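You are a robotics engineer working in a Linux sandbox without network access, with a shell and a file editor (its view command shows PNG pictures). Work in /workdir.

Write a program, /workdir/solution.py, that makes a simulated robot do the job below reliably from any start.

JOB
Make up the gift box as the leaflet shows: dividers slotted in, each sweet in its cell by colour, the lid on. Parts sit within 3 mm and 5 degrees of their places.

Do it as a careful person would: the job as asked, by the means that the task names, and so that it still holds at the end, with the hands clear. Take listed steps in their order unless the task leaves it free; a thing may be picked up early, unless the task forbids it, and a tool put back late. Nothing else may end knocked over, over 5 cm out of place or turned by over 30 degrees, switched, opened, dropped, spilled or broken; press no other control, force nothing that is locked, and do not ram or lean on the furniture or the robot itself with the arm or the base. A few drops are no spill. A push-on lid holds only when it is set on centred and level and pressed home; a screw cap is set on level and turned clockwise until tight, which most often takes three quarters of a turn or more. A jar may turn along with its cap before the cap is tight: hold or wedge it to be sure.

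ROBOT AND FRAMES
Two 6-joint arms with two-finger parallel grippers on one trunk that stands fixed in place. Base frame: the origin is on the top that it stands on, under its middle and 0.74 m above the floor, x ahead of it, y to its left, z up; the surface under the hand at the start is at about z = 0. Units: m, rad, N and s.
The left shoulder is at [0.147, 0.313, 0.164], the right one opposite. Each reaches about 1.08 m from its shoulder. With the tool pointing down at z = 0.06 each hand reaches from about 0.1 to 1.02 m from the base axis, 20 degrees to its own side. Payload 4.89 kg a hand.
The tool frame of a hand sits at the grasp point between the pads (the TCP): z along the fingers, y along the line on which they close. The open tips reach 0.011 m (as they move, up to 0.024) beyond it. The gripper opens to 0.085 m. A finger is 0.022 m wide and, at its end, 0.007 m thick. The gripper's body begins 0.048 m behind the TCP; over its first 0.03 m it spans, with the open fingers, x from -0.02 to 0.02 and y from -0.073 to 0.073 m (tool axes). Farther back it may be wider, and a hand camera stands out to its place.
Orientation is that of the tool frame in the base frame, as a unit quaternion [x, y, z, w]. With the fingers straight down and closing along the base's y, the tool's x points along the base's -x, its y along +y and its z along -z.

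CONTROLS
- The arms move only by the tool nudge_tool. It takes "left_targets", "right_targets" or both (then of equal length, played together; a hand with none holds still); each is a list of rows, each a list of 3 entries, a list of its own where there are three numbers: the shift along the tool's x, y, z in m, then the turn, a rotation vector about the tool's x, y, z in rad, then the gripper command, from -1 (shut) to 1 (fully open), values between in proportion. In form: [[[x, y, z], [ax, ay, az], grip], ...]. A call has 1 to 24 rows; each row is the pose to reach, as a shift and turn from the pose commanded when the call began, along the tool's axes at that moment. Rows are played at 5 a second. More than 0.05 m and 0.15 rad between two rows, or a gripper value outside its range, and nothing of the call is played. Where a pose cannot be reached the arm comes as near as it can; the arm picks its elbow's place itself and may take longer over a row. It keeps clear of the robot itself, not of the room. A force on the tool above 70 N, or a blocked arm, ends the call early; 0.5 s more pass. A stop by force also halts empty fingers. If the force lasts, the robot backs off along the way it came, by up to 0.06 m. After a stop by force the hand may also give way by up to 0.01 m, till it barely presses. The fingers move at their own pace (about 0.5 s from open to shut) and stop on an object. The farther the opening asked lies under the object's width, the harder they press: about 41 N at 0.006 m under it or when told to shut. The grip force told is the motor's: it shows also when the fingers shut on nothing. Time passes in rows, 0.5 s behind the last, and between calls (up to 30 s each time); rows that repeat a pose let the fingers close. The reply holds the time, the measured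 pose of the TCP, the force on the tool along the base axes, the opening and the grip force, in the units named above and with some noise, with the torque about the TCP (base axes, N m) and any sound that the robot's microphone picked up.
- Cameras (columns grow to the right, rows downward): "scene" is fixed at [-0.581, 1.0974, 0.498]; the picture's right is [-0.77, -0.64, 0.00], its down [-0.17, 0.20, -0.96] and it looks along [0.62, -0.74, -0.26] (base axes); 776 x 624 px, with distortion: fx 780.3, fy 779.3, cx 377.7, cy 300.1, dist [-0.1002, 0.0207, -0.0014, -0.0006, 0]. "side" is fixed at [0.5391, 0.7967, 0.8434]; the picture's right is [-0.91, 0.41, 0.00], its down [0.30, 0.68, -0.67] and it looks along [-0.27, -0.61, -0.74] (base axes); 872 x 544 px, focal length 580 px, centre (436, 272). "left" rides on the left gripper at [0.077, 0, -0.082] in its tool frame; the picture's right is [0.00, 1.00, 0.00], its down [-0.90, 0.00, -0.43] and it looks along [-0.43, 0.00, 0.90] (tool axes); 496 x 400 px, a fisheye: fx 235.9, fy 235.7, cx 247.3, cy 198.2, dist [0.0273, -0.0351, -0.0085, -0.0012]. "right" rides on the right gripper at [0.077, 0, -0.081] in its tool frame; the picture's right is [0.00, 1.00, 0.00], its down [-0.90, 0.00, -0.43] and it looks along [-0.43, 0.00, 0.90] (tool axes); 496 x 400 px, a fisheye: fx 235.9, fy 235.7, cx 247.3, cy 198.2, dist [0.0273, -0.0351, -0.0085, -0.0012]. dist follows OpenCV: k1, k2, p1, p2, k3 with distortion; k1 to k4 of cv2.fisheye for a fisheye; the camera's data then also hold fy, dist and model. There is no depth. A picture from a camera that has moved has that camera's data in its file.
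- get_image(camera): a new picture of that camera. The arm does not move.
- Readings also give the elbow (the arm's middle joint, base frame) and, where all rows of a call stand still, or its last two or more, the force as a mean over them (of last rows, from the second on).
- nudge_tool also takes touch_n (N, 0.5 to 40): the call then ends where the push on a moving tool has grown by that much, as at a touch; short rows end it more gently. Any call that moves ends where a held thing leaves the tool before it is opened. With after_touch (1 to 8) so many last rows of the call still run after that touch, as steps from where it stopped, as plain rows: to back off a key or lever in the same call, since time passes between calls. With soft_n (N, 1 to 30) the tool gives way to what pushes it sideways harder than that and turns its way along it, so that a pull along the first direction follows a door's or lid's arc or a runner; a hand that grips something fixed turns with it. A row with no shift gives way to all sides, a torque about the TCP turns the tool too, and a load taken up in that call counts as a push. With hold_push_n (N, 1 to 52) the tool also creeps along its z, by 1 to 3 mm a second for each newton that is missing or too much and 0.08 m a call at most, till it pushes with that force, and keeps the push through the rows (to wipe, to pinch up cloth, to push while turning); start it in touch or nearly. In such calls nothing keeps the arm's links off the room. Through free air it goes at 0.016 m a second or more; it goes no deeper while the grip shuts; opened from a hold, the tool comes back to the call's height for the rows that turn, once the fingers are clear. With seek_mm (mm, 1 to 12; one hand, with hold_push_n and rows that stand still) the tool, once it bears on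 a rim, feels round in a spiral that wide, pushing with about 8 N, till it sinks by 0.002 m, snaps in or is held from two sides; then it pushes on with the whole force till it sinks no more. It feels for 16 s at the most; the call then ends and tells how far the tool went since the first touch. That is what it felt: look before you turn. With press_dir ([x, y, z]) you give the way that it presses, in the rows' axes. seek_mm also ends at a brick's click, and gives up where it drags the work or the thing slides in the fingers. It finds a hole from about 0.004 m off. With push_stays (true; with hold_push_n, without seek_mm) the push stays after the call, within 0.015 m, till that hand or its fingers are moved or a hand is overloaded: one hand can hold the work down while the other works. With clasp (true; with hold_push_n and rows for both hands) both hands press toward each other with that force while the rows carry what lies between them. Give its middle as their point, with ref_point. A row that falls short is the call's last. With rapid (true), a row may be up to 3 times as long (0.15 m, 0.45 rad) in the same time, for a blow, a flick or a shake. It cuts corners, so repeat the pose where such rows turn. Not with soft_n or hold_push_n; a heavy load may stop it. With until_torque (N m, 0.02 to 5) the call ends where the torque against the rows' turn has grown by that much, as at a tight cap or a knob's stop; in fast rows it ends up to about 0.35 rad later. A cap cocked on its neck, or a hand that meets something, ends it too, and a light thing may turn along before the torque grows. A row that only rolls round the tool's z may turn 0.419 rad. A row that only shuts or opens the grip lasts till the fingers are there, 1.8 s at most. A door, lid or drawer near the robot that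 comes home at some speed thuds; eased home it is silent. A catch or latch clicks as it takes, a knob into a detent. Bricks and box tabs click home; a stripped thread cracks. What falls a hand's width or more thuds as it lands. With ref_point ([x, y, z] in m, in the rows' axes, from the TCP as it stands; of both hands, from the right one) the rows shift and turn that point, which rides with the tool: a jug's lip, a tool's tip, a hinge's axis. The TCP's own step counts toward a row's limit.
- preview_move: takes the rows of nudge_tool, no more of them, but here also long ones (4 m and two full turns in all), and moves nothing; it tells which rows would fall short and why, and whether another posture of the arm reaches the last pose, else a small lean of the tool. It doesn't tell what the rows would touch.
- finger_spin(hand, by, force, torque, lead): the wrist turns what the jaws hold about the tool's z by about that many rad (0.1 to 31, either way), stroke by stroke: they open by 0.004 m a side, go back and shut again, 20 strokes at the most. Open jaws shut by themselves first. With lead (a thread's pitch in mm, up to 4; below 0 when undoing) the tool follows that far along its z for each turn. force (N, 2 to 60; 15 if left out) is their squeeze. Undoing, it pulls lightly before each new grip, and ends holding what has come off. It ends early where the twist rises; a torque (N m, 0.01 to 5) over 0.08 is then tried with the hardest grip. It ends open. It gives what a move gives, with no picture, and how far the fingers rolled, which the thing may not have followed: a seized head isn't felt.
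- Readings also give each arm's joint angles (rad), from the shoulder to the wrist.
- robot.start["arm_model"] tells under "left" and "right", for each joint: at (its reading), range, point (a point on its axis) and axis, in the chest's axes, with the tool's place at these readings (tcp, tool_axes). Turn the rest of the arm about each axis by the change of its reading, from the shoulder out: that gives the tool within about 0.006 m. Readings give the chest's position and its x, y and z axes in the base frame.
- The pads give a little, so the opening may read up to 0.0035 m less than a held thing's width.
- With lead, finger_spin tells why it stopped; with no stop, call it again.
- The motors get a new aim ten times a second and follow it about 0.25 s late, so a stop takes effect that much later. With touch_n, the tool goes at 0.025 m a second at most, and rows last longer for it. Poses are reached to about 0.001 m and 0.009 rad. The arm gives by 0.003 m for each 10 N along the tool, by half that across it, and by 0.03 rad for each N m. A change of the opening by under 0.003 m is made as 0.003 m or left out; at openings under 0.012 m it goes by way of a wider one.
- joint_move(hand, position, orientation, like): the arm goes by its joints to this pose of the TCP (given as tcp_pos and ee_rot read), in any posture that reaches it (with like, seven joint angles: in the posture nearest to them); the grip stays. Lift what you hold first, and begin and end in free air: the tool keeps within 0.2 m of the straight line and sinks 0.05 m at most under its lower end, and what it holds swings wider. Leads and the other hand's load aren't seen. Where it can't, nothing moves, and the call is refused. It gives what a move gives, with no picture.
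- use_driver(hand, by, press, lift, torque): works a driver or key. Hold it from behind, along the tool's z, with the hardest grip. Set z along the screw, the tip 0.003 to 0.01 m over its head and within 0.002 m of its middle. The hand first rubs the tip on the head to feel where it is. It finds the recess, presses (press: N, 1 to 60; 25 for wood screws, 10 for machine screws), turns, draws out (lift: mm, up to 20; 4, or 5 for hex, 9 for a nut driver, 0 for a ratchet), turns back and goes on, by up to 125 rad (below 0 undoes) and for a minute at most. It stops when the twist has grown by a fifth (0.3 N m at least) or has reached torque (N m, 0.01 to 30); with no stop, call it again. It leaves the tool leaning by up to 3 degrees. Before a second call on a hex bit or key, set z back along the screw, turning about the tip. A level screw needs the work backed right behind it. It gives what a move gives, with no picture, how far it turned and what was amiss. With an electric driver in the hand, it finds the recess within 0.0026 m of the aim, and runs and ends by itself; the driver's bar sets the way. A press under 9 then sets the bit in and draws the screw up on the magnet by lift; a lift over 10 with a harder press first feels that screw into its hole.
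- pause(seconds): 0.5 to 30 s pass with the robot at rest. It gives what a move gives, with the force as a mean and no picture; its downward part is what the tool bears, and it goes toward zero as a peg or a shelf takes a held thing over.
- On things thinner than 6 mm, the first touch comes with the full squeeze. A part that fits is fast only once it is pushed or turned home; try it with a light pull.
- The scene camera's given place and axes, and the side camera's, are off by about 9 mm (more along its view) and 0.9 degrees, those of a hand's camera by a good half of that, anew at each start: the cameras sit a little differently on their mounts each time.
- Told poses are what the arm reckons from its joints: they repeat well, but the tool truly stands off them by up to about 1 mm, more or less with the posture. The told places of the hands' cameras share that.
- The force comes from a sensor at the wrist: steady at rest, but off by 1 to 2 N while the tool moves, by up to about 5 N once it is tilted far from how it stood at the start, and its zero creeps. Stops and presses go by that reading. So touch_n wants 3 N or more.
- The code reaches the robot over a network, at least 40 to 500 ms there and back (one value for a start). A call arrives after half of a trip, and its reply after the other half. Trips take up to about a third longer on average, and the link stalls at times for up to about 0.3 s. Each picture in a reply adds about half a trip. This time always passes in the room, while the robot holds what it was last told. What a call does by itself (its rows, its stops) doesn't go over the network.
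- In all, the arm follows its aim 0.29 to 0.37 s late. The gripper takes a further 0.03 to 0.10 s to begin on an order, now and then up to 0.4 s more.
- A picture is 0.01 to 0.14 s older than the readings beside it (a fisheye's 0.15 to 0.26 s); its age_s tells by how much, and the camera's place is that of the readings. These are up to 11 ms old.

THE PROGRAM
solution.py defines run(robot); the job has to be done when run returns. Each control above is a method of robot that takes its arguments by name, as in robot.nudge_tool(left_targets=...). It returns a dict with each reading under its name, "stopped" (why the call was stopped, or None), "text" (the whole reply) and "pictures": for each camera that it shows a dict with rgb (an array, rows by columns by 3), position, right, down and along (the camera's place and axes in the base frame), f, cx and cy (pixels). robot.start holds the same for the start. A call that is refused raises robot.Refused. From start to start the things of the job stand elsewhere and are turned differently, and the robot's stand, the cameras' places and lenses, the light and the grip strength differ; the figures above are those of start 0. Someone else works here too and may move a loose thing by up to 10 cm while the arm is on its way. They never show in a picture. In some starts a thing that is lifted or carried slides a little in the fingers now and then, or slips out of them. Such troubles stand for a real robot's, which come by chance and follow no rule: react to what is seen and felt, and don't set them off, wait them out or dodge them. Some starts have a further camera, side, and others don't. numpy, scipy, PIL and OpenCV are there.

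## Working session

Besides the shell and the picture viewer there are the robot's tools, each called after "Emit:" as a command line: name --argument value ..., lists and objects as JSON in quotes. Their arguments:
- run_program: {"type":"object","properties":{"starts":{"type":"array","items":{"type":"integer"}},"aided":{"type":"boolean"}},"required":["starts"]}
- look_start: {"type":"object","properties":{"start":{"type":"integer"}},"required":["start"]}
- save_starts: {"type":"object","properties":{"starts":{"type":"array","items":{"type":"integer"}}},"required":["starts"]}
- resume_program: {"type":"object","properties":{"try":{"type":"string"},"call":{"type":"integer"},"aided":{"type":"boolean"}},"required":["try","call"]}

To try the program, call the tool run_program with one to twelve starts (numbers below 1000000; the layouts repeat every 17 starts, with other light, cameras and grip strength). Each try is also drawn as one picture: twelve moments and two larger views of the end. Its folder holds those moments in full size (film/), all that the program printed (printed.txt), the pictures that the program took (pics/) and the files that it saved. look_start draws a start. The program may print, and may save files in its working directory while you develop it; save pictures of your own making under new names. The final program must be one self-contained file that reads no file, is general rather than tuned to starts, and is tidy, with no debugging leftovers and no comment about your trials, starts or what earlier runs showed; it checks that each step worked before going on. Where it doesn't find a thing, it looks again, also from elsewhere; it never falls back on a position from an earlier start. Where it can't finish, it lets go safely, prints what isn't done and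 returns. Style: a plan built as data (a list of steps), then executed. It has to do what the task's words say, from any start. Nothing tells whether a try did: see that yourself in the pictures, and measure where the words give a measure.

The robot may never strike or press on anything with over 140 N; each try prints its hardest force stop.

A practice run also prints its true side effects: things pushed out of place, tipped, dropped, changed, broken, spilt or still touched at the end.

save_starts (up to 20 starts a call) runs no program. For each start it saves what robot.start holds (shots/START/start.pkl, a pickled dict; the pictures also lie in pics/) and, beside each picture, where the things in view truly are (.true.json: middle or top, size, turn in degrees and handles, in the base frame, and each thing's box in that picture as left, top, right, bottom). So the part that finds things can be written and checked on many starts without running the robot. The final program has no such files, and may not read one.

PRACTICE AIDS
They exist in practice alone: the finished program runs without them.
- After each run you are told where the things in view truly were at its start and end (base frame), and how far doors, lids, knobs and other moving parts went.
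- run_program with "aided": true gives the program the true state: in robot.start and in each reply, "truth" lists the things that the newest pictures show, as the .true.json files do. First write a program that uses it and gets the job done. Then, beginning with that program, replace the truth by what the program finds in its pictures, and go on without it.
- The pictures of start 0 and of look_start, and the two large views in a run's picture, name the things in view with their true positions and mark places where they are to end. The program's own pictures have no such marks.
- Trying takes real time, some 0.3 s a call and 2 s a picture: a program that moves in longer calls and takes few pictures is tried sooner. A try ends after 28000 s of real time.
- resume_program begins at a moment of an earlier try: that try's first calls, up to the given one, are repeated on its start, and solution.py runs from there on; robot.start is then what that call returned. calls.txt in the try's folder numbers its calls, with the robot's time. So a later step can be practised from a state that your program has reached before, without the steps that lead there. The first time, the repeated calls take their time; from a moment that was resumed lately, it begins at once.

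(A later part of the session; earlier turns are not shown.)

```bash
cd /workdir && sed -n 470,860p job.py
```

```text
    fit = fit_outline([view], DIVIDER[kind], bench.box @ place, (0, 0.002, 0, 0, 0, 0.01), (3, 2, 1.5))
    note('seated', fit.support, (bench.box @ place).to_local(fit.frame.pos) * 1000)
    if fit.support < 0.4 or apart(fit.frame.pos, (bench.box @ place).pos) > 0.003:
        raise Trouble("it does not show in its grooves")
    bench.slotted.append((kind, place))
    bench.lost = None


# ---------------------------------------------------------------- sweets

TRAY_AREA = np.array([0.33, 0.3, 0])
TRAY_SPOTS = [spot(0.36, 0.3, 0.22, 0, -0.3)] + [spot(x, y, 0.11, 0, -0.1) for x, y in (
    (0.33, 0.3), (0.33, 0.18), (0.41, 0.24), (0.41, 0.36), (0.34, 0.43), (0.42, 0.48), (0.25, 0.2))]
SWEET_OPEN = 0.053
SWEET_LIFT = CARRY_HEIGHT - TRAY_FLOOR
CELL_DIAGONAL = np.radians(38.7)
LEANS = (-0.85, 0.35)


def sweet_pose(top, yaw, lean=0.0):
    """The tool's pose with the pads on the widest part of an upright sweet."""
    return Pose(top - 0.0175 * UP, yaw, lean).backed(0.014 + 0.004 * abs(lean))


def spot_sweets(bench, view, centre=TRAY_AREA, radius=0.28):
    """Brings the list of loose sweets up to date, and gives those that this picture shows."""
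    seen = [sweet for sweet in find_sweets(view, centre, radius, TRAY_FLOOR + SWEET_HEIGHT)
            if not bench.in_box(sweet.top, 0.015)]
    bench.loose = seen + [old for old in bench.loose if all(apart(old.top, new.top) > 0.03 for new in seen)]
    return seen


def loose_sweet(bench, colour):
    """A sweet of this colour that stands outside the box: a clear one, and far from the arm's foot."""
    hand = bench.left
    views = bench.looks(hand, TRAY_SPOTS)
    while not (sweets := [sweet for sweet in bench.loose if sweet.colour == colour]):
        view = next(views, None)
        if not view:
            return None
        spot_sweets(bench, view)
    return max(sweets, key=lambda sweet: min(sweet.contrast, 0.6) + apart(sweet.top, hand.base))


def pinch(hand, opening):
    """Closes on a sweet a little more at a time, till it is held, but too lightly to dent."""
    for _ in range(14):
        closed, squeeze = hand.move_fingers(opening), hand.squeeze
        note('pinch', opening * 1000, hand.opening * 1000, squeeze, closed)
        if closed and 1.5 < squeeze < 6.5:
            return
        hand.set_opening(opening + 0.005)
        opening -= max(2.8 - squeeze, -0.7) / 3200
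    raise Trouble("the fingers missed the sweet")


def best_sweet_pose(bench, top, leans, opening):
    """A pose at an upright sweet that the arm can reach, with room for the hand."""
    hand, blocks = bench.left, [block for block in bench.blocks() if apart(block.frame.pos, top) > 0.02]
    for lean in leans:
        middle = np.arctan2(*hand.outward(top)[1::-1]) if lean < 0 else hand.neutral_yaw(top)
        poses = [sweet_pose(top, middle + yaw, lean) for yaw in np.radians([0, -20, 20, -40, 40, -60, 60, -80, 80])]
        poses.sort(key=lambda pose: -min(room(pose, opening, blocks) // 0.003, 2))
        for pose in [pose for pose in poses if clear_of_back(pose)][:4]:
            if hand.can_pick(pose, SWEET_LIFT):
                return pose
    return None


def take_sweet(bench, sweet):
    hand = bench.left
    pose = best_sweet_pose(bench, sweet.top, (0, -0.3, -0.5, -0.7), SWEET_OPEN)
    if not pose:
        raise Trouble(f"the {sweet.colour} sweet is out of reach")
    hand.asked_opening = SWEET_OPEN
    hand.travel(pose.shifted(SWEET_LIFT * UP))
    for _ in range(2):
        seen = [other for other in spot_sweets(bench, hand.look(), sweet.top, 0.12)
                if other.colour == sweet.colour and apart(other.top, sweet.top) < 0.012]
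        if not seen:
            raise Trouble(f"the {sweet.colour} sweet is not where it was seen")
        note('sweet', sweet.colour, pose.lean, (seen[0].top - sweet.top) * 1000, seen[0].contrast)
        sweet, pose = seen[0], sweet_pose(seen[0].top, pose.yaw, pose.lean)
        hand.settle(pose.shifted(0.04 * UP), 0.0012)
    bench.loose.remove(sweet)
    if not hand.go(pose, stride=0.003, touch_n=3) and hand.pose.pos[2] > pose.pos[2] + 0.008:
        raise Trouble(f"something is in the way to the {sweet.colour} sweet")
    pinch(hand, SWEET_WIDTH - 0.0017)
    hand.load = Load(hand.tool.inverse() @ Frame.flat(*sweet.top[:2], 0), hand.pose)
    bench.vacated.append(sweet.top)
    hand.go(hand.pose.shifted(SWEET_LIFT * UP), stride=0.01)


def set_down(hand, pose):
    """Lowers the held sweet to about that pose, till it stands, and lets it go."""
    hand.settle(pose.shifted(0.03 * UP), 0.001)
    hand.tare()
    if not hand.go(pose.shifted(0.011 * UP), stride=0.002, touch_n=3):
        raise Trouble("something is in the sweet's way")
    hand.lower(0)
    hand.press_down(1.3, pose.pos[2] - 0.003, 0.0012)
    note('down', (hand.pose.pos - pose.pos) * 1000, hand.push, hand.opening, hand.squeeze)
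    hand.let_go(0.004)
    hand.rise(0.05)


def set_on_tray(bench, lean):
    """Sets the held sweet where another has stood, with the tool at this lean, and gives its top."""
    hand = bench.left
    free = [top for top in bench.vacated if all(apart(top, other.top) > 0.05 for other in bench.loose)]
    for top in sorted(free, key=lambda top: -apart(top, hand.base))[:4]:
        pose = best_sweet_pose(bench, top, [lean], SWEET_WIDTH + 0.004)
        if pose:
            hand.travel(pose.shifted((SWEET_LIFT + 0.005) * UP))
            set_down(hand, pose.shifted(0.002 * UP))
            return top
    raise Trouble("there is no free place on the tray")


def drag(bench, top, step):
    """Lays the finger tips lightly on a sweet's top and draws it along. False if no top is at that height."""
    hand = bench.left
    hand.asked_opening = 0.014
    pose = Pose(top + tip_reach(0.014) * UP, hand.easy_yaw(top, bench.box.yaw, np.pi / 2))
    hand.travel(pose.shifted(0.02 * UP))
    hand.settle(pose.shifted(0.012 * UP))
    hand.tare()
    touched = hand.go(pose.shifted(0.004 * UP), stride=0.001, touch_n=3) and hand.press_down(1.5, pose.pos[2] - 0.006, 0.0006)
    note('drag', touched, (hand.pose.pos - pose.pos) * 1000, hand.push, step * 1000)
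    if touched:
        hand.nudge([(*(t * step[:2]), 0, 0) for t in (0.15, 0.3, 0.45, 0.6, 0.8, 1, 1, 1)])
    hand.rise(0.04)
    return touched


def look_into(bench, colour, cell):
    """The top of the sweet of this colour that stands in the cell, if there is one."""
    hand = bench.left

    def aim(turned):
        """The camera stands toward the box's middle, as far as the wrist allows with ease."""
        top = bench.cell_top(cell)
        neutral = hand.neutral_yaw(top)
        x, y, _ = top - bench.box.pos + 0.02 * heading(neutral)
        return Pose(top + 0.055 * UP, neutral + wrap(np.arctan2(y, x) - neutral) / 2 + turned)

    for turned in (0, 1.2, -1.2):
        hand.asked_opening = SWEET_OPEN
        view = bench.hover(hand, partial(aim, turned))
        for sweet in find_sweets(view, bench.cell_top(cell), 0.022, BOX_FLOOR + SWEET_HEIGHT):
            note('in cell', sweet.colour, cell, bench.box.rot.T @ (sweet.top - bench.cell_top(cell)) * 1000, sweet.contrast)
            if sweet.colour == colour:
                return sweet.top
    return None


def centre_sweet(bench, colour, cell):
    """Draws the sweet in this cell to the cell's middle. False if no sweet of this colour stands there."""
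    for tolerance in (0.0014, 0.0016, 0.0018, 0.002, 0.0022):
        top = look_into(bench, colour, cell)
        if top is not None and apart(top, bench.cell_top(cell)) < tolerance:
            return True
        if top is None or not drag(bench, top, bench.cell_top(cell) - top):
            break
    return False


def fallen_sweet(bench, colour, places):
    """A sweet of this colour that has tipped over or stands in the box, but not in a cell that is done."""
    for place in places:
        views = bench.survey(bench.left, place)
        for view in views:
            spot_sweets(bench, view)
        done = [bench.cell_top(cell) - SWEET_HEIGHT / 2 * UP for cell, right in bench.filled.items() if right]
        for sweet in find_tumbled(views, colour, place, SURVEY_RADIUS):
            note('tumbled', sweet.score, sweet.tilt, sweet.middle * 1000) if sweet.score > 0.5 else None
            astray = sweet.tilt > 0.4 or bench.in_box(sweet.middle)
            if sweet.score > 0.58 and astray and all(np.linalg.norm(sweet.middle - other) > 0.016 for other in done):
                bench.loose = [other for other in bench.loose if apart(other.top, sweet.middle) > 0.03]
                return sweet
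    return None


def righting_grips(bench, sweet):
    """Ways to take a fallen sweet, the best first: the room for the hand, the pose, the opening,
    and the lean at which the sweet will be nearest to upright."""
    hand, blocks, ways = bench.left, bench.blocks(), []
    yaws = hand.neutral_yaw(sweet.middle) + np.radians(np.arange(-150, 151, 6))
    leans = (0,) if bench.in_box(sweet.middle) else (0, LEANS[1], -0.4, -0.8)
    for yaw, lean, (opening, back, cost) in product(yaws, leans, ((0.054, 0.016, 0), (0.046, 0.016, 0.2), (0.05, 0.028, 0.6))):
        pose = Pose(sweet.middle, yaw, lean).backed(back)
        final = np.clip(lean + np.arctan2(sweet.axis @ heading(yaw), sweet.axis[2]), *LEANS)
        tilt = np.arccos(np.clip((turn((lean - final) * heading(yaw + np.pi / 2)) @ sweet.axis)[2], -1, 1))
        gap = room(pose, opening, blocks)
        cost += max(tilt, 0.3) + 1500 * max(0.0015 - gap, 0) + 0.1 * (hand.twist(pose) + abs(lean))
        ways.append((cost, gap, pose, opening, final))
    return [way[1:] for way in sorted(ways, key=lambda way: way[0])]


def stand_up(bench, colour, places):
    """Brings a fallen sweet of this colour back onto the tray, upright."""
    hand, drags = bench.left, 0
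    for _ in range(7):
        sweet = fallen_sweet(bench, colour, places)
        if not sweet:
            return
        bench.lost, ways = sweet.middle, righting_grips(bench, sweet)
        middle = bench.cell_top(np.rint(bench.box.to_local(sweet.middle)[:2] / CELL))
        on_floor = bench.in_box(sweet.middle) and sweet.middle[2] < BOX_FLOOR + 0.024
        if on_floor and apart(sweet.middle, middle) > 0.003 and drags < 2:
            drags += 1
            drag(bench, sweet.middle + (SWEET_HEIGHT / 2 + 0.004 * np.sin(sweet.tilt)) * UP, middle - sweet.middle)
            places = [middle]
            continue
        way = next((way for way in ways[:40] if hand.can_pick(way[1], SWEET_LIFT)), None)
        if not way:
            raise Trouble(f"the fallen {colour} sweet is out of reach")
        gap, pose, hand.asked_opening, final = way
        note('righting', gap, pose.angles, hand.asked_opening, final)
        hand.travel(pose.shifted(0.05 * UP))
        hand.settle(pose.shifted(0.035 * UP))
        if not hand.go(pose, stride=0.002, touch_n=3):
            hand.lower(-0.002)
        note('reached', (hand.pose.pos - pose.pos) * 1000)
        pinch(hand, SWEET_WIDTH)
        hand.load = Load(hand.tool.inverse() @ Frame.flat(*sweet.middle[:2], 0), hand.pose)
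        hand.go(hand.pose.shifted(max(CARRY_HEIGHT + 0.022 - sweet.middle[2], 0.03) * UP), stride=0.008)
        bench.lost = set_on_tray(bench, final)
        places, drags = [bench.lost], 0
    raise Trouble(f"the fallen {colour} sweet could not be stood up")


def put_in_cell(bench, cell):
    """The fingers go in along a diagonal of the cell, where there is room for them."""
    hand = bench.left
    middle = bench.cell_top(cell)
    turns = [np.pi / 2 + side * CELL_DIAGONAL + k * np.pi for side in (1, -1) for k in (0, 1)]

    def aim(turned):
        top = bench.cell_top(cell)
        return sweet_pose(top, hand.easy_yaw(top, bench.box.yaw + turned, 2 * np.pi))

    turns.sort(key=lambda turned: hand.twist(aim(turned)) - 15 * heading(aim(turned).yaw) @ (middle - bench.box.pos))
    lift = CARRY_HEIGHT - BOX_FLOOR
    turned = next((turned for turned in turns if hand.can_pick(aim(turned), lift)), None)
    if turned is None:
        raise Trouble("the cell is out of reach")
    bench.filled[cell] = False
    bench.hover(hand, lambda: aim(turned).shifted(lift * UP))
    set_down(hand, aim(turned))


def fill_cell(bench, colour, cell):
    """Sees to it that a sweet of this colour stands in the middle of the cell."""
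    hand = bench.use(bench.left)
    if cell in bench.filled:
        bench.filled[cell] = centre_sweet(bench, colour, cell)
        if bench.filled[cell]:
            bench.lost = None
            return
    if bench.lost is not None or cell in bench.filled:
        stand_up(bench, colour, [place for place in (bench.lost, bench.box.pos) if place is not None])
        bench.lost = None
    sweet = loose_sweet(bench, colour)
    if not sweet:
        stand_up(bench, colour, [TRAY_AREA, (TRAY_AREA + bench.box.pos) / 2, bench.box.pos])
        raise Trouble(f"no {colour} sweet stood on the tray")
    take_sweet(bench, sweet)
    if abs(hand.pose.lean) > 0.1:
        take_sweet(bench, replace(sweet, top=set_on_tray(bench, hand.pose.lean)))
        if abs(hand.pose.lean) > 0.1:
            raise Trouble("the sweet can't be taken from straight above")
    put_in_cell(bench, cell)
    bench.filled[cell] = centre_sweet(bench, colour, cell)
    if not bench.filled[cell]:
        raise Trouble("the sweet does not stand in the middle of its cell")


# ---------------------------------------------------------------- the lid

LID_AREA = np.array([0.5, -0.35, 0])
LID_SPOTS = [spot(0.5, -0.38, 0.28), spot(0.42, -0.3, 0.22, -0.5), spot(0.45, -0.48, 0.22, 0.5)]
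LID_GRIP = spot(0, 0, 0.0355).frame
LID_HOME = Frame.flat(0, 0, 0, BOX_RIM - PLUG_DEPTH)


def take_lid(bench):
    hand, fit = bench.right, None
    if bench.lost is not None:
        fit = find_fallen_lid(bench.survey(hand, bench.lost), bench.lost, SURVEY_RADIUS)
    fit = fit or next(filter(None, (find_lid(view, LID_AREA, 0.25) for view in bench.looks(hand, LID_SPOTS))), None)
    if not fit:
        bench.lost = bench.box.pos
        raise Trouble("the lid was not found")
    lid = fit.frame.facing(hand.easy_yaw(fit.frame.pos, fit.frame.yaw))
    hand.asked_opening = 0.036
    hand.travel(hand.pose_for(lid @ LID_GRIP).backed(0.075))
    for _ in range(2):
        fit = fit_outline([hand.look()], LID, lid)
        note('lid', fit.support, lid.to_local(fit.frame.pos) * 1000, wrap(fit.frame.yaw - lid.yaw), lid.pos[2], lid.rot[2])
        if fit.support < 0.5:
            raise Trouble("the lid is not where it was seen")
        lid = fit.frame
        hand.settle(hand.pose_for(lid @ LID_GRIP).backed(0.03))
    pose = hand.pose_for(lid @ LID_GRIP)
    if not hand.go(pose, stride=0.003, touch_n=5) and hand.off(pose) > 0.006:
        raise Trouble("something is in the way to the lid's handle")
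    hand.load = Load(clamp(hand, lid, 2 * HANDLE_HALF[1]), hand.pose)
    height = max(CARRY_HEIGHT, lid.pos[2] + 0.03)
    hand.go(hand.pose.shifted((height - lid.pos[2]) * UP), stride=0.01)
    hand.go(hand.pose.shifted(min(0.35 - lid.pos[0], 0) * AXES[0] * (not bench.in_box(lid.pos))))
    return height


def put_lid_on(bench):
    hand = bench.use(bench.right)
    if bench.lost is None:
        bench.hover(hand, lambda: Pose(bench.box.pos + TRAVEL_HEIGHT * UP, hand.easy_yaw(bench.box.pos, bench.box.yaw)))
    height = take_lid(bench)
    place = min((LID_HOME @ flip for flip in FLIPS), key=lambda place: hand.twist(bench.over(hand, place, 0)))
    still = np.zeros(3)
    wiggles = [circle(0.001), swing(still, 0, 0.012), circle(0.002), swing(still, 0, 0.025), circle(0.003)]
    for _ in range(4):
        bench.level(hand, place @ Frame.flat(0, 0, 0.07), height)
        view = bench.hover(hand, lambda: bench.over(hand, place, BOX_RIM + 0.025))
        measure_load(hand, view, LID, (0.003, 0.002, 0, 0, 0, 0.02))
        hand.settle(bench.over(hand, place, BOX_RIM + 0.003))
        if bench.sink(hand, place, [], 4, wiggles)[0]:
            break
        height = CARRY_HEIGHT
        hand.rise(0.02)
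    else:
        raise Trouble("it does not go into the box")
    hand.press_down(20, hand.pose.pos[2] - 0.004, 0.001)
    note('pressed', hand.push, (hand.tool @ hand.load.held).pos[2] * 1000)
    hand.lower(-0.006)
    hand.let_go(0.02)
    bench.lost = hand.tool.pos
    hand.rise(0.06)
    view = hand.look()
    fit = fit_outline([view], LID, bench.box @ place, (0.003, 0.003, 0.002, 0.01, 0.01, 0.02))
    miss = (bench.box @ place).inverse() @ fit.frame
    note('lid on', fit.support, miss.pos * 1000, turn_vector(miss.rot))
    if fit.support < 0.5 or np.linalg.norm(miss.pos) > 0.004 or np.linalg.norm(turn_vector(miss.rot)) > 0.035:
        raise Trouble("it does not sit level on the box")
    bench.lost = None


# ---------------------------------------------------------------- the plan

LEAFLET = [["pink", "green", "purple"],
           ["white", "yellow", "white"],
           ["purple", "green", "pink"]]
CELLS = [(f"the {colour} sweet in row {row + 1}, cell {column + 1}", (colour, (column - 1, 1 - row)))
         for row, colours in enumerate(LEAFLET) for column, colour in enumerate(colours)]

PLAN = [("clear the hands", clear_hands, ()),
        *[(f"look at the box with the {side} hand", calibrate, (side,)) for side in ("left", "right")],
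        *[(f"slot in the {which} {kind} divider", slot_divider, (kind, side))
          for kind in ("long", "short") for which, side in (("first", 1), ("second", -1))],
        *[(f"put {what}", fill_cell, arguments) for what, arguments in CELLS],
        *[(f"check {what}", fill_cell, arguments) for what, arguments in CELLS],
        ("put the lid on", put_lid_on, ()),
        ("clear the hands", clear_hands, ())]
TRIES = 8


def carry_out(bench, name, action, arguments):
    """Tries a step till it works. False if it never does."""
    for _ in range(TRIES):
        try:
            note('STEP', name)
            action(bench, *arguments)
            return True
        except Trouble as trouble:
            print(f"{name}: {trouble}")
            note('TROUBLE', str(trouble))
            bench.recover()
    return False


def run(robot):
    bench = Bench(robot)
    for index, step in enumerate(PLAN):
        if not carry_out(bench, *step):
            carry_out(bench, *PLAN[-1])
            print("Not done: " + "; ".join(name for name, _, _ in PLAN[index:-1]))
            return
    print("The gift box is made up.")
```

```bash
cd /workdir && cat src/b_view.py src/c_box.py
```

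```text
# ---------------------------------------------------------------- pictures

GREY = np.float32([0.3, 0.5, 0.2])
WOODY = np.float32([0.0, 1.0, -0.7])
RED = np.float32([1.0, -1.0, 0.0])


def picture_axes(picture):
    axes = np.array([picture["right"], picture["down"], picture["along"]]).T
    return Rotation.from_matrix(axes).as_matrix()


class Camera:
    """A hand's camera: how it sits on the tool, as told and as measured."""

    def __init__(self, picture, tool):
        self.told = tool.inverse() @ Frame(np.asarray(picture["position"]), picture_axes(picture))
        self.mount = self.told
        self.calibrated = False


class View:
    """One fisheye picture, with the tool's pose at that time."""

    def __init__(self, picture, camera, tcp, opening):
        self.camera = camera
        self.rgb = cv2.GaussianBlur(picture["rgb"].astype(np.float32), (0, 0), 0.6)
        self.grey = self.rgb @ GREY
        self.log = np.log(self.rgb + 8)
        self.focal = np.array([picture["f"], picture["fy"]])
        self.centre = np.array([picture["cx"], picture["cy"]])
        self.dist = picture["dist"]
        self.tool = Frame(np.asarray(tcp, float), picture_axes(picture) @ camera.told.rot.T)
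        self.clear = self._clear_pixels(opening)

    @property
    def eye(self):
        return self.tool @ self.camera.mount

    def _radius(self, angle):
        k, a2 = self.dist, angle * angle
        return angle * (1 + a2 * (k[0] + a2 * (k[1] + a2 * (k[2] + a2 * k[3]))))

    def project(self, points, eye=None):
        q = (eye or self.eye).to_local(points)
        r = np.maximum(np.hypot(q[..., 0], q[..., 1]), 1e-9)
        angle = np.minimum(np.arctan2(r, q[..., 2]), 1.35)
        return q[..., :2] * (self._radius(angle) / r)[..., None] * self.focal + self.centre

    def rays(self, pixels):
        d = (np.asarray(pixels, float) - self.centre) / self.focal
        r = np.maximum(np.linalg.norm(d, axis=-1), 1e-9)
        table = np.linspace(0, 1.35, 400)
        angle = np.interp(r, self._radius(table), table)
        local = np.concatenate([d * (np.sin(angle) / r)[..., None], np.cos(angle)[..., None]], -1)
        return local @ self.eye.rot.T

    def on_plane(self, pixels, z):
        rays, origin = self.rays(pixels), self.eye.pos
        return origin + rays * ((z - origin[2]) / np.minimum(rays[..., 2], -1e-3))[..., None]

    def _clear_pixels(self, opening):
        """True where the picture shows the room, not the gripper or the lens's rim."""
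        rows, cols = self.grey.shape
        mask = np.zeros((rows, cols), np.uint8)
        cv2.circle(mask, tuple(int(v) for v in self.centre), int(cols / 2) - 6, 1, -1)
        mask[:3], mask[-3:] = 0, 0
        pad, tip = opening / 2, tip_reach(opening)
        margin = 0.001 if self.camera.calibrated else 0.005
        solids = [(0.011, [(pad, tip), (pad + 0.007, tip), (pad + 0.007, tip - 0.04), (pad, tip - 0.04)]),
                  (0.008, [(pad, tip - 0.006), (pad + 0.013, tip - 0.006), (pad + 0.013, tip - 0.04)]),
                  (0.02, [(pad, tip - 0.04), (pad + 0.013, tip - 0.04), (0.02, -0.07), (0.006, -0.07)]),
                  (0.014, [(pad + 0.01, tip - 0.038), (pad + 0.032, tip - 0.047), (pad + 0.036, -0.085),
                           (0.02, -0.085)]),
                  (0.02, [(0, -0.062), (0.05, -0.062), (0.05, -0.1), (0, -0.1)])]
        for half, corners in solids:
            for side in (1, -1):
                points = [(x, side * y + dy, z + margin) for y, z in corners
                          for x in (half + margin, -half) for dy in (-margin, margin)]
                pixels = self.project(np.array(points), self.camera.mount)
                cv2.fillConvexPoly(mask, cv2.convexHull(pixels.astype(np.int32)), 0)
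        return mask.astype(bool)

    def sees(self, pixels):
        rows, cols = self.clear.shape
        u, v = np.rint(pixels[..., 0]).astype(int), np.rint(pixels[..., 1]).astype(int)
        return self.clear[np.clip(v, 0, rows - 1), np.clip(u, 0, cols - 1)]

    def from_above(self, frame, half, cell, image=None):
        """The picture laid onto the xy plane of `frame`, and where that is valid.
        Columns run along its x and rows along its y, both from -half to half."""
        ticks = np.arange(-round(half / cell), round(half / cell) + 1) * cell
        x, y = np.meshgrid(ticks, ticks)
        pixels = self.project(frame.to_world(np.stack([x, y, 0 * x], -1))).astype(np.float32)
        flat = cv2.remap(self.rgb if image is None else image, pixels[..., 0], pixels[..., 1], cv2.INTER_LINEAR)
        return flat, self.sees(pixels)


def tip_reach(opening):
    """How far the finger tips stand beyond the TCP."""
    return np.sqrt(0.0571 ** 2 - (opening / 2 - 0.005) ** 2) - 0.0325


# ---------------------------------------------------------------- fitting outlines to pictures

class Outline:
    """Edges of a part as sample points. A segment is given by its two ends, the way toward its
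    brighter side, and the normals of a face that has to look at the camera and of one that must not.
    Brightness is the mix `tint` of red, green and blue."""

    def __init__(self, segments, tint=GREY, spacing=0.004):
        samples = []
        for start, end, bright, shown, hidden in segments:
            length = np.linalg.norm(end - start)
            for t in np.linspace(0, 1, max(3, round(length / spacing) + 1)):
                samples.append([start + t * (end - start), (end - start) / length, bright, shown, hidden])
        self.points, self.along, self.bright, self.shown, self.hidden = np.array(samples).transpose(1, 0, 2)
        self.tint = tint


@dataclass
class Matches:
    """The samples of an outline that a picture should show, those that were found, and where."""
    view: View
    visible: np.ndarray
    found: np.ndarray
    pixels: np.ndarray
    normals: np.ndarray

    def misses(self, outline, frame, eye, bloom):
        drawn = self.view.project(frame.to_world(outline.points[self.found]), eye)
        return ((drawn - self.pixels) * self.normals).sum(1) - bloom


def match_edges(view, outline, frame, reach):
    """Looks for each visible sample's edge within `reach` pixels across it."""
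    points = frame.to_world(outline.points)
    pixels = view.project(points)
    along = view.project(points + 1e-4 * outline.along @ frame.rot.T) - pixels
    along /= np.linalg.norm(along, axis=1, keepdims=True) + 1e-12
    normals = along[:, ::-1] * [-1, 1]
    bright = view.project(points + 1e-4 * outline.bright @ frame.rot.T) - pixels
    normals *= np.where((bright * normals).sum(1) < 0, -1, 1)[:, None]
    to_eye = frame.to_local(view.eye.pos) - outline.points
    facing = ((to_eye * outline.shown).sum(1) > 0) & ((to_eye * outline.hidden).sum(1) <= 0)
    visible = np.flatnonzero(facing & view.sees(pixels + 2 * normals) & view.sees(pixels - 2 * normals))
    pixels, along, normals = pixels[visible], along[visible], normals[visible]
    if not len(visible):
        return Matches(view, visible, visible, pixels, normals)

    offsets = np.arange(-reach - 1, reach + 1.01, 0.25)
    profile = 0
    for slide in (-1, 0, 1):
        spots = (pixels[:, None] + offsets[:, None] * normals[:, None] + slide * along[:, None]).astype(np.float32)
        profile = profile + cv2.remap(view.rgb, spots[..., 0], spots[..., 1], cv2.INTER_CUBIC) / 3
    change = profile[:, 5:] - profile[:, :-5]
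    slope = change @ outline.tint
    offsets = (offsets[5:] + offsets[:-5]) / 2
    best = np.clip(slope.argmax(1), 1, len(offsets) - 2)
    before, peak, after = (slope[np.arange(len(best)), best + k] for k in (-1, 0, 1))
    where = offsets[best] + 0.125 * (before - after) / np.minimum(before - 2 * peak + after, -1e-6)
    found = (peak > 3.5) & (peak >= before) & (peak >= after)
    return Matches(view, visible, visible[found], (pixels + where[:, None] * normals)[found], normals[found])


def robust_solve(misses, spread, scale, rounds=4):
    """Gauss-Newton from zero with Cauchy weights; `spread` is each unknown's prior range."""
    spread = np.asarray(spread, float)
    x = np.zeros(len(spread))
    free = np.flatnonzero(spread)
    for _ in range(rounds):
        r = misses(x)
        jacobian = np.stack([(misses(x + 1e-6 * np.eye(len(x))[k]) - r) / 1e-6 for k in free], 1)
        weighted = jacobian / (1 + (r / scale) ** 2)[:, None]
        prior = np.diag((scale / spread[free]) ** 2)
        x[free] -= np.linalg.solve(weighted.T @ jacobian + prior, weighted.T @ r + prior @ x[free])
    return x


@dataclass
class Fit:
    """The support is the share of visible samples that agree with the pictures, and `weakest` is
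    the smaller of these shares on the edges along x and on those along y."""
    frame: Frame
    count: int = 0
    support: float = 0.0
    weakest: float = 0.0


ON_TABLE = (0.02, 0.02, 0, 0, 0, 0.2)


def fit_outline(views, outline, frame, freedom=ON_TABLE, reaches=(6, 3, 2, 1.5), calibrate=False):
    """Moves `frame` till the outline lies on the pictures' edges. With `calibrate`, the mount of
    the views' camera is fitted too."""
    camera = views[0].camera
    spread = [*freedom, 0.3] + [0.005 * calibrate] * 3 + [0.01 * calibrate] * 3
    for reach in reaches:
        matches = [match_edges(view, outline, frame, reach) for view in views]

        def misses(x):
            part, mount = frame.moved(x[:6]), camera.mount.moved(x[7:])
            return np.concatenate([m.misses(outline, part, m.view.tool @ mount, x[6]) for m in matches])

        found = np.concatenate([m.found for m in matches])
        if len(found) < 10:
            return Fit(frame)
        x = robust_solve(misses, spread, max(reach / 4, 0.35))
        agreeing = found[np.abs(misses(x)) < 0.8]
        frame = frame.moved(x[:6])
        if calibrate:
            camera.mount = camera.mount.moved(x[7:])
    visible = np.concatenate([m.visible for m in matches])
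    agree, shown = (np.abs(outline.along[samples, :2]).sum(0) for samples in (agreeing, visible))
    return Fit(frame, len(agreeing), len(agreeing) / len(visible), min(agree / np.maximum(shown, 20)))



# ---------------------------------------------------------------- the parts' outlines

SIDES = [(axis, sign * AXES[axis], AXES[1 - axis]) for axis in (0, 1) for sign in (1, -1)]


def box_outline(with_floor):
    segments = []
    for axis, out, along in SIDES:
        length, groove = BOX_INNER[1 - axis] - 0.005, GROOVE[1 - axis]
        outer = out * BOX_HALF[axis] + BOX_RIM * UP
        segments.append((outer - length * along, outer + length * along, -out, UP, -UP))
        for a, b in ((-length, -groove - 0.006), (0.006 - groove, groove - 0.006), (groove + 0.006, length)):
            for z, bright in ((BOX_RIM, out), (BOX_FLOOR, -out))[:1 + with_floor]:
                inner = out * BOX_INNER[axis] + z * UP
                segments.append((inner + a * along, inner + b * along, bright, -out, -UP))
    return Outline(segments)


def block_segments(half, bottom, top):
    """The silhouette of a dark block."""
    segments = []
    for axis, out, along in SIDES:
        middle, reach = out * half[axis], along * (half[1 - axis] - min(half) / 2)
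        segments.append((middle + top * UP - reach, middle + top * UP + reach, out, UP, out))
        segments.append((middle + bottom * UP - reach, middle + bottom * UP + reach, out, out, -UP))
    return segments


def divider_half(kind):
    return np.array([DIVIDER_HALF[kind], DIVIDER_THICK / 2, DIVIDER_HEIGHT / 2])


def divider_outline(kind, tint):
    """A divider's silhouette from any side."""
    half, segments = divider_half(kind), []
    for i, j, k in permutations(range(3)):
        for shown, hidden in product((AXES[i], -AXES[i]), (AXES[j], -AXES[j])):
            middle, reach = (shown + hidden + UP) * half, AXES[k] * (half[k] - 0.001)
            segments.append((middle - reach, middle + reach, shown + hidden, shown, hidden))
    return Outline(segments, tint)


def lid_outline():
    segments = []
    for axis, out, along in SIDES:
        reach = along * (PLUG_HALF[1 - axis] - PLUG_WIDTH - 0.002)
        for inset, bright in ((0, -out), (PLUG_WIDTH, out)):
            middle = out * (PLUG_HALF[axis] - inset) + PLUG_DEPTH * UP
            segments.append((middle - reach, middle + reach, bright, UP, -UP))
    return Outline(segments + block_segments(HANDLE_HALF, LID_TOP, HANDLE_TOP))


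EMPTY_BOX = box_outline(True)
BOX_TOP = box_outline(False)
LID = lid_outline()
DIVIDER_TINT = {"long": np.float32([1, -2, 1]), "short": np.float32([-1, 0, 1])}
DIVIDER = {kind: divider_outline(kind, -0.6 * tint) for kind, tint in DIVIDER_TINT.items()}
DARK_DIVIDER = {kind: divider_outline(kind, WOODY) for kind in DIVIDER}


# ---------------------------------------------------------------- finding parts

CELL_SIZE = 0.002


def find_bars(view, feature, centre, radius, z, bars, width, contrast, count):
    """Where thin bars, high in the picture `feature`, lie on the plane at height z. Each bar is
    (x, y, half length in x, half length in y, weight). Gives scores and frames, best first."""
    margin = max(np.hypot(abs(x) + dx, abs(y) + dy) for x, y, dx, dy, _ in bars)
    flat, seen = view.from_above(Frame.flat(*centre[:2], 0, z), radius + margin, CELL_SIZE, feature)
    size, kernel = len(flat), int(width / CELL_SIZE) | 1
    ticks = (np.arange(size) - size // 2) * CELL_SIZE
    within = np.hypot(*np.meshgrid(ticks, ticks)) < radius
    found = []
    for yaw in np.radians(np.arange(0, 180, 3)):
        warp = cv2.getRotationMatrix2D((size // 2, size // 2), np.degrees(yaw), 1)
        turned = cv2.warpAffine(flat, warp, (size, size))
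        valid = cv2.warpAffine(seen.astype(np.float32), warp, (size, size))
        ridges = [valid * np.tanh(cv2.morphologyEx(cv2.blur(turned, smooth), cv2.MORPH_TOPHAT, across) / contrast)
                  for smooth, across in (((3, 1), np.ones((kernel, 1))), ((1, 3), np.ones((1, kernel))))]
        score = 0
        for x, y, dx, dy, weight in bars:
            mean = cv2.blur(ridges[int(dy > dx)], (int(2 * dx / CELL_SIZE) | 1, int(2 * dy / CELL_SIZE) | 1))
            score = score + weight * np.roll(mean, (-round(y / CELL_SIZE), -round(x / CELL_SIZE)), (0, 1))
        peaks = np.argwhere(within & (score > 0.25) & (score == cv2.dilate(score, np.ones((9, 15)))))
        for row, col in peaks:
            x, y, _ = Frame.flat(*centre[:2], yaw).to_world([ticks[col], ticks[row], 0])
            found.append((score[row, col], Frame.flat(x, y, yaw)))
    return distinct(found, lambda one, other: alike(one, other, margin), count)


def distinct(found, same, count=6):
    """Of pairs of a score and a frame, the best ones that are not the same as a better one."""
    kept = []
    for score, frame in sorted(found, key=lambda pair: -pair[0]):
        if len(kept) < count and not any(same(frame, other) for _, other in kept):
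            kept.append((score, frame))
    return kept


def alike(one, other, length=0.1):
    along, across, _ = np.abs(one.to_local(other.pos))
    return along < length and across < 0.017 and abs(wrap(one.yaw - other.yaw, np.pi)) < 0.35


def stopped_bar(half, half_width, beyond):
    return [(0, 0, half, half_width, 1.0)] + [(s * (half + beyond), 0, beyond - 0.004, half_width, -0.3) for s in (1, -1)]


def best_fit(view, outline, frames, least_support, least_count):
    freedom = ON_TABLE if view.camera.calibrated else (0.02, 0.02, 0.006, 0.015, 0.015, 0.2)
    fits = [fit_outline([view], outline, frame, freedom) for frame in frames]
    fits = [fit for fit in fits if fit.support > least_support and fit.count > least_count]
    return max(fits, key=lambda fit: fit.count, default=None)


def find_box(view, centre, radius):
    x, y = (BOX_HALF + BOX_INNER) / 2
    bars = [(s * x, 0, 0.002, y, 0.25) for s in (1, -1)] + [(0, s * y, x, 0.002, 0.25) for s in (1, -1)]
    frames = [frame for _, frame in find_bars(view, view.log[..., 1], centre, radius, BOX_RIM, bars, 0.018, 0.2, 5)]
    slack = BOX_HALF[0] - BOX_HALF[1]
    frames += [frame @ Frame.flat(sx * slack, sy * slack, np.pi / 2)
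               for frame in frames[:1] for sx in (1, -1) for sy in (1, -1)]
    return best_fit(view, BOX_TOP, frames, 0.7, 90)


def find_lid(view, centre, radius):
    bars = stopped_bar(HANDLE_HALF[0], 0.006, 0.012)
    handles = find_bars(view, view.log @ RED, centre, radius, HANDLE_TOP - 0.005, bars, 0.04, 0.6, 6)
    return best_fit(view, LID, [frame for _, frame in handles], 0.5, 110)


def redness(view, frame):
    """How much redder than its surroundings the top of a divider at `frame` is."""
    along = np.linspace(-0.08, 0.08, 40)[:, None] * AXES[0]
    means = []
    for offset in (DIVIDER_HEIGHT * UP, 0.015 * AXES[1], -0.015 * AXES[1]):
        pixels = view.project(frame.to_world(along + offset))
        u, v = np.rint(pixels[view.sees(pixels)]).astype(int).T
        means.append(np.median(view.log[v, u] @ RED) if len(u) else 0.0)
    return means[0] - max(means[1:])


def find_racked(views, kind, centre, radius):
    """Scores and frames of the dividers of this kind that stand upright in their holder."""
    bars, found = stopped_bar(DIVIDER_HALF[kind], 0.002, 0.01), []
    for view in views:
        feature = {"long": 1.5, "short": -1.0}[kind] * view.log @ RED - np.log(np.maximum(view.rgb @ WOODY, 0) + 10)
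        for score, bar in find_bars(view, feature, centre, radius, RACK_FLOOR + 0.018, bars, 0.026, 0.6, 6):
            dark = fit_outline(views, DARK_DIVIDER[kind], bar.at_height(RACK_FLOOR))
            score += dark.support + fit_outline(views, DIVIDER[kind], dark.frame, reaches=(2, 1.5)).support
            red = max(redness(other, dark.frame) for other in views) > 0.1
            if score > 1.6 and red == (kind == "long"):
                found.append((score, dark.frame))
    return distinct(found, alike)
```

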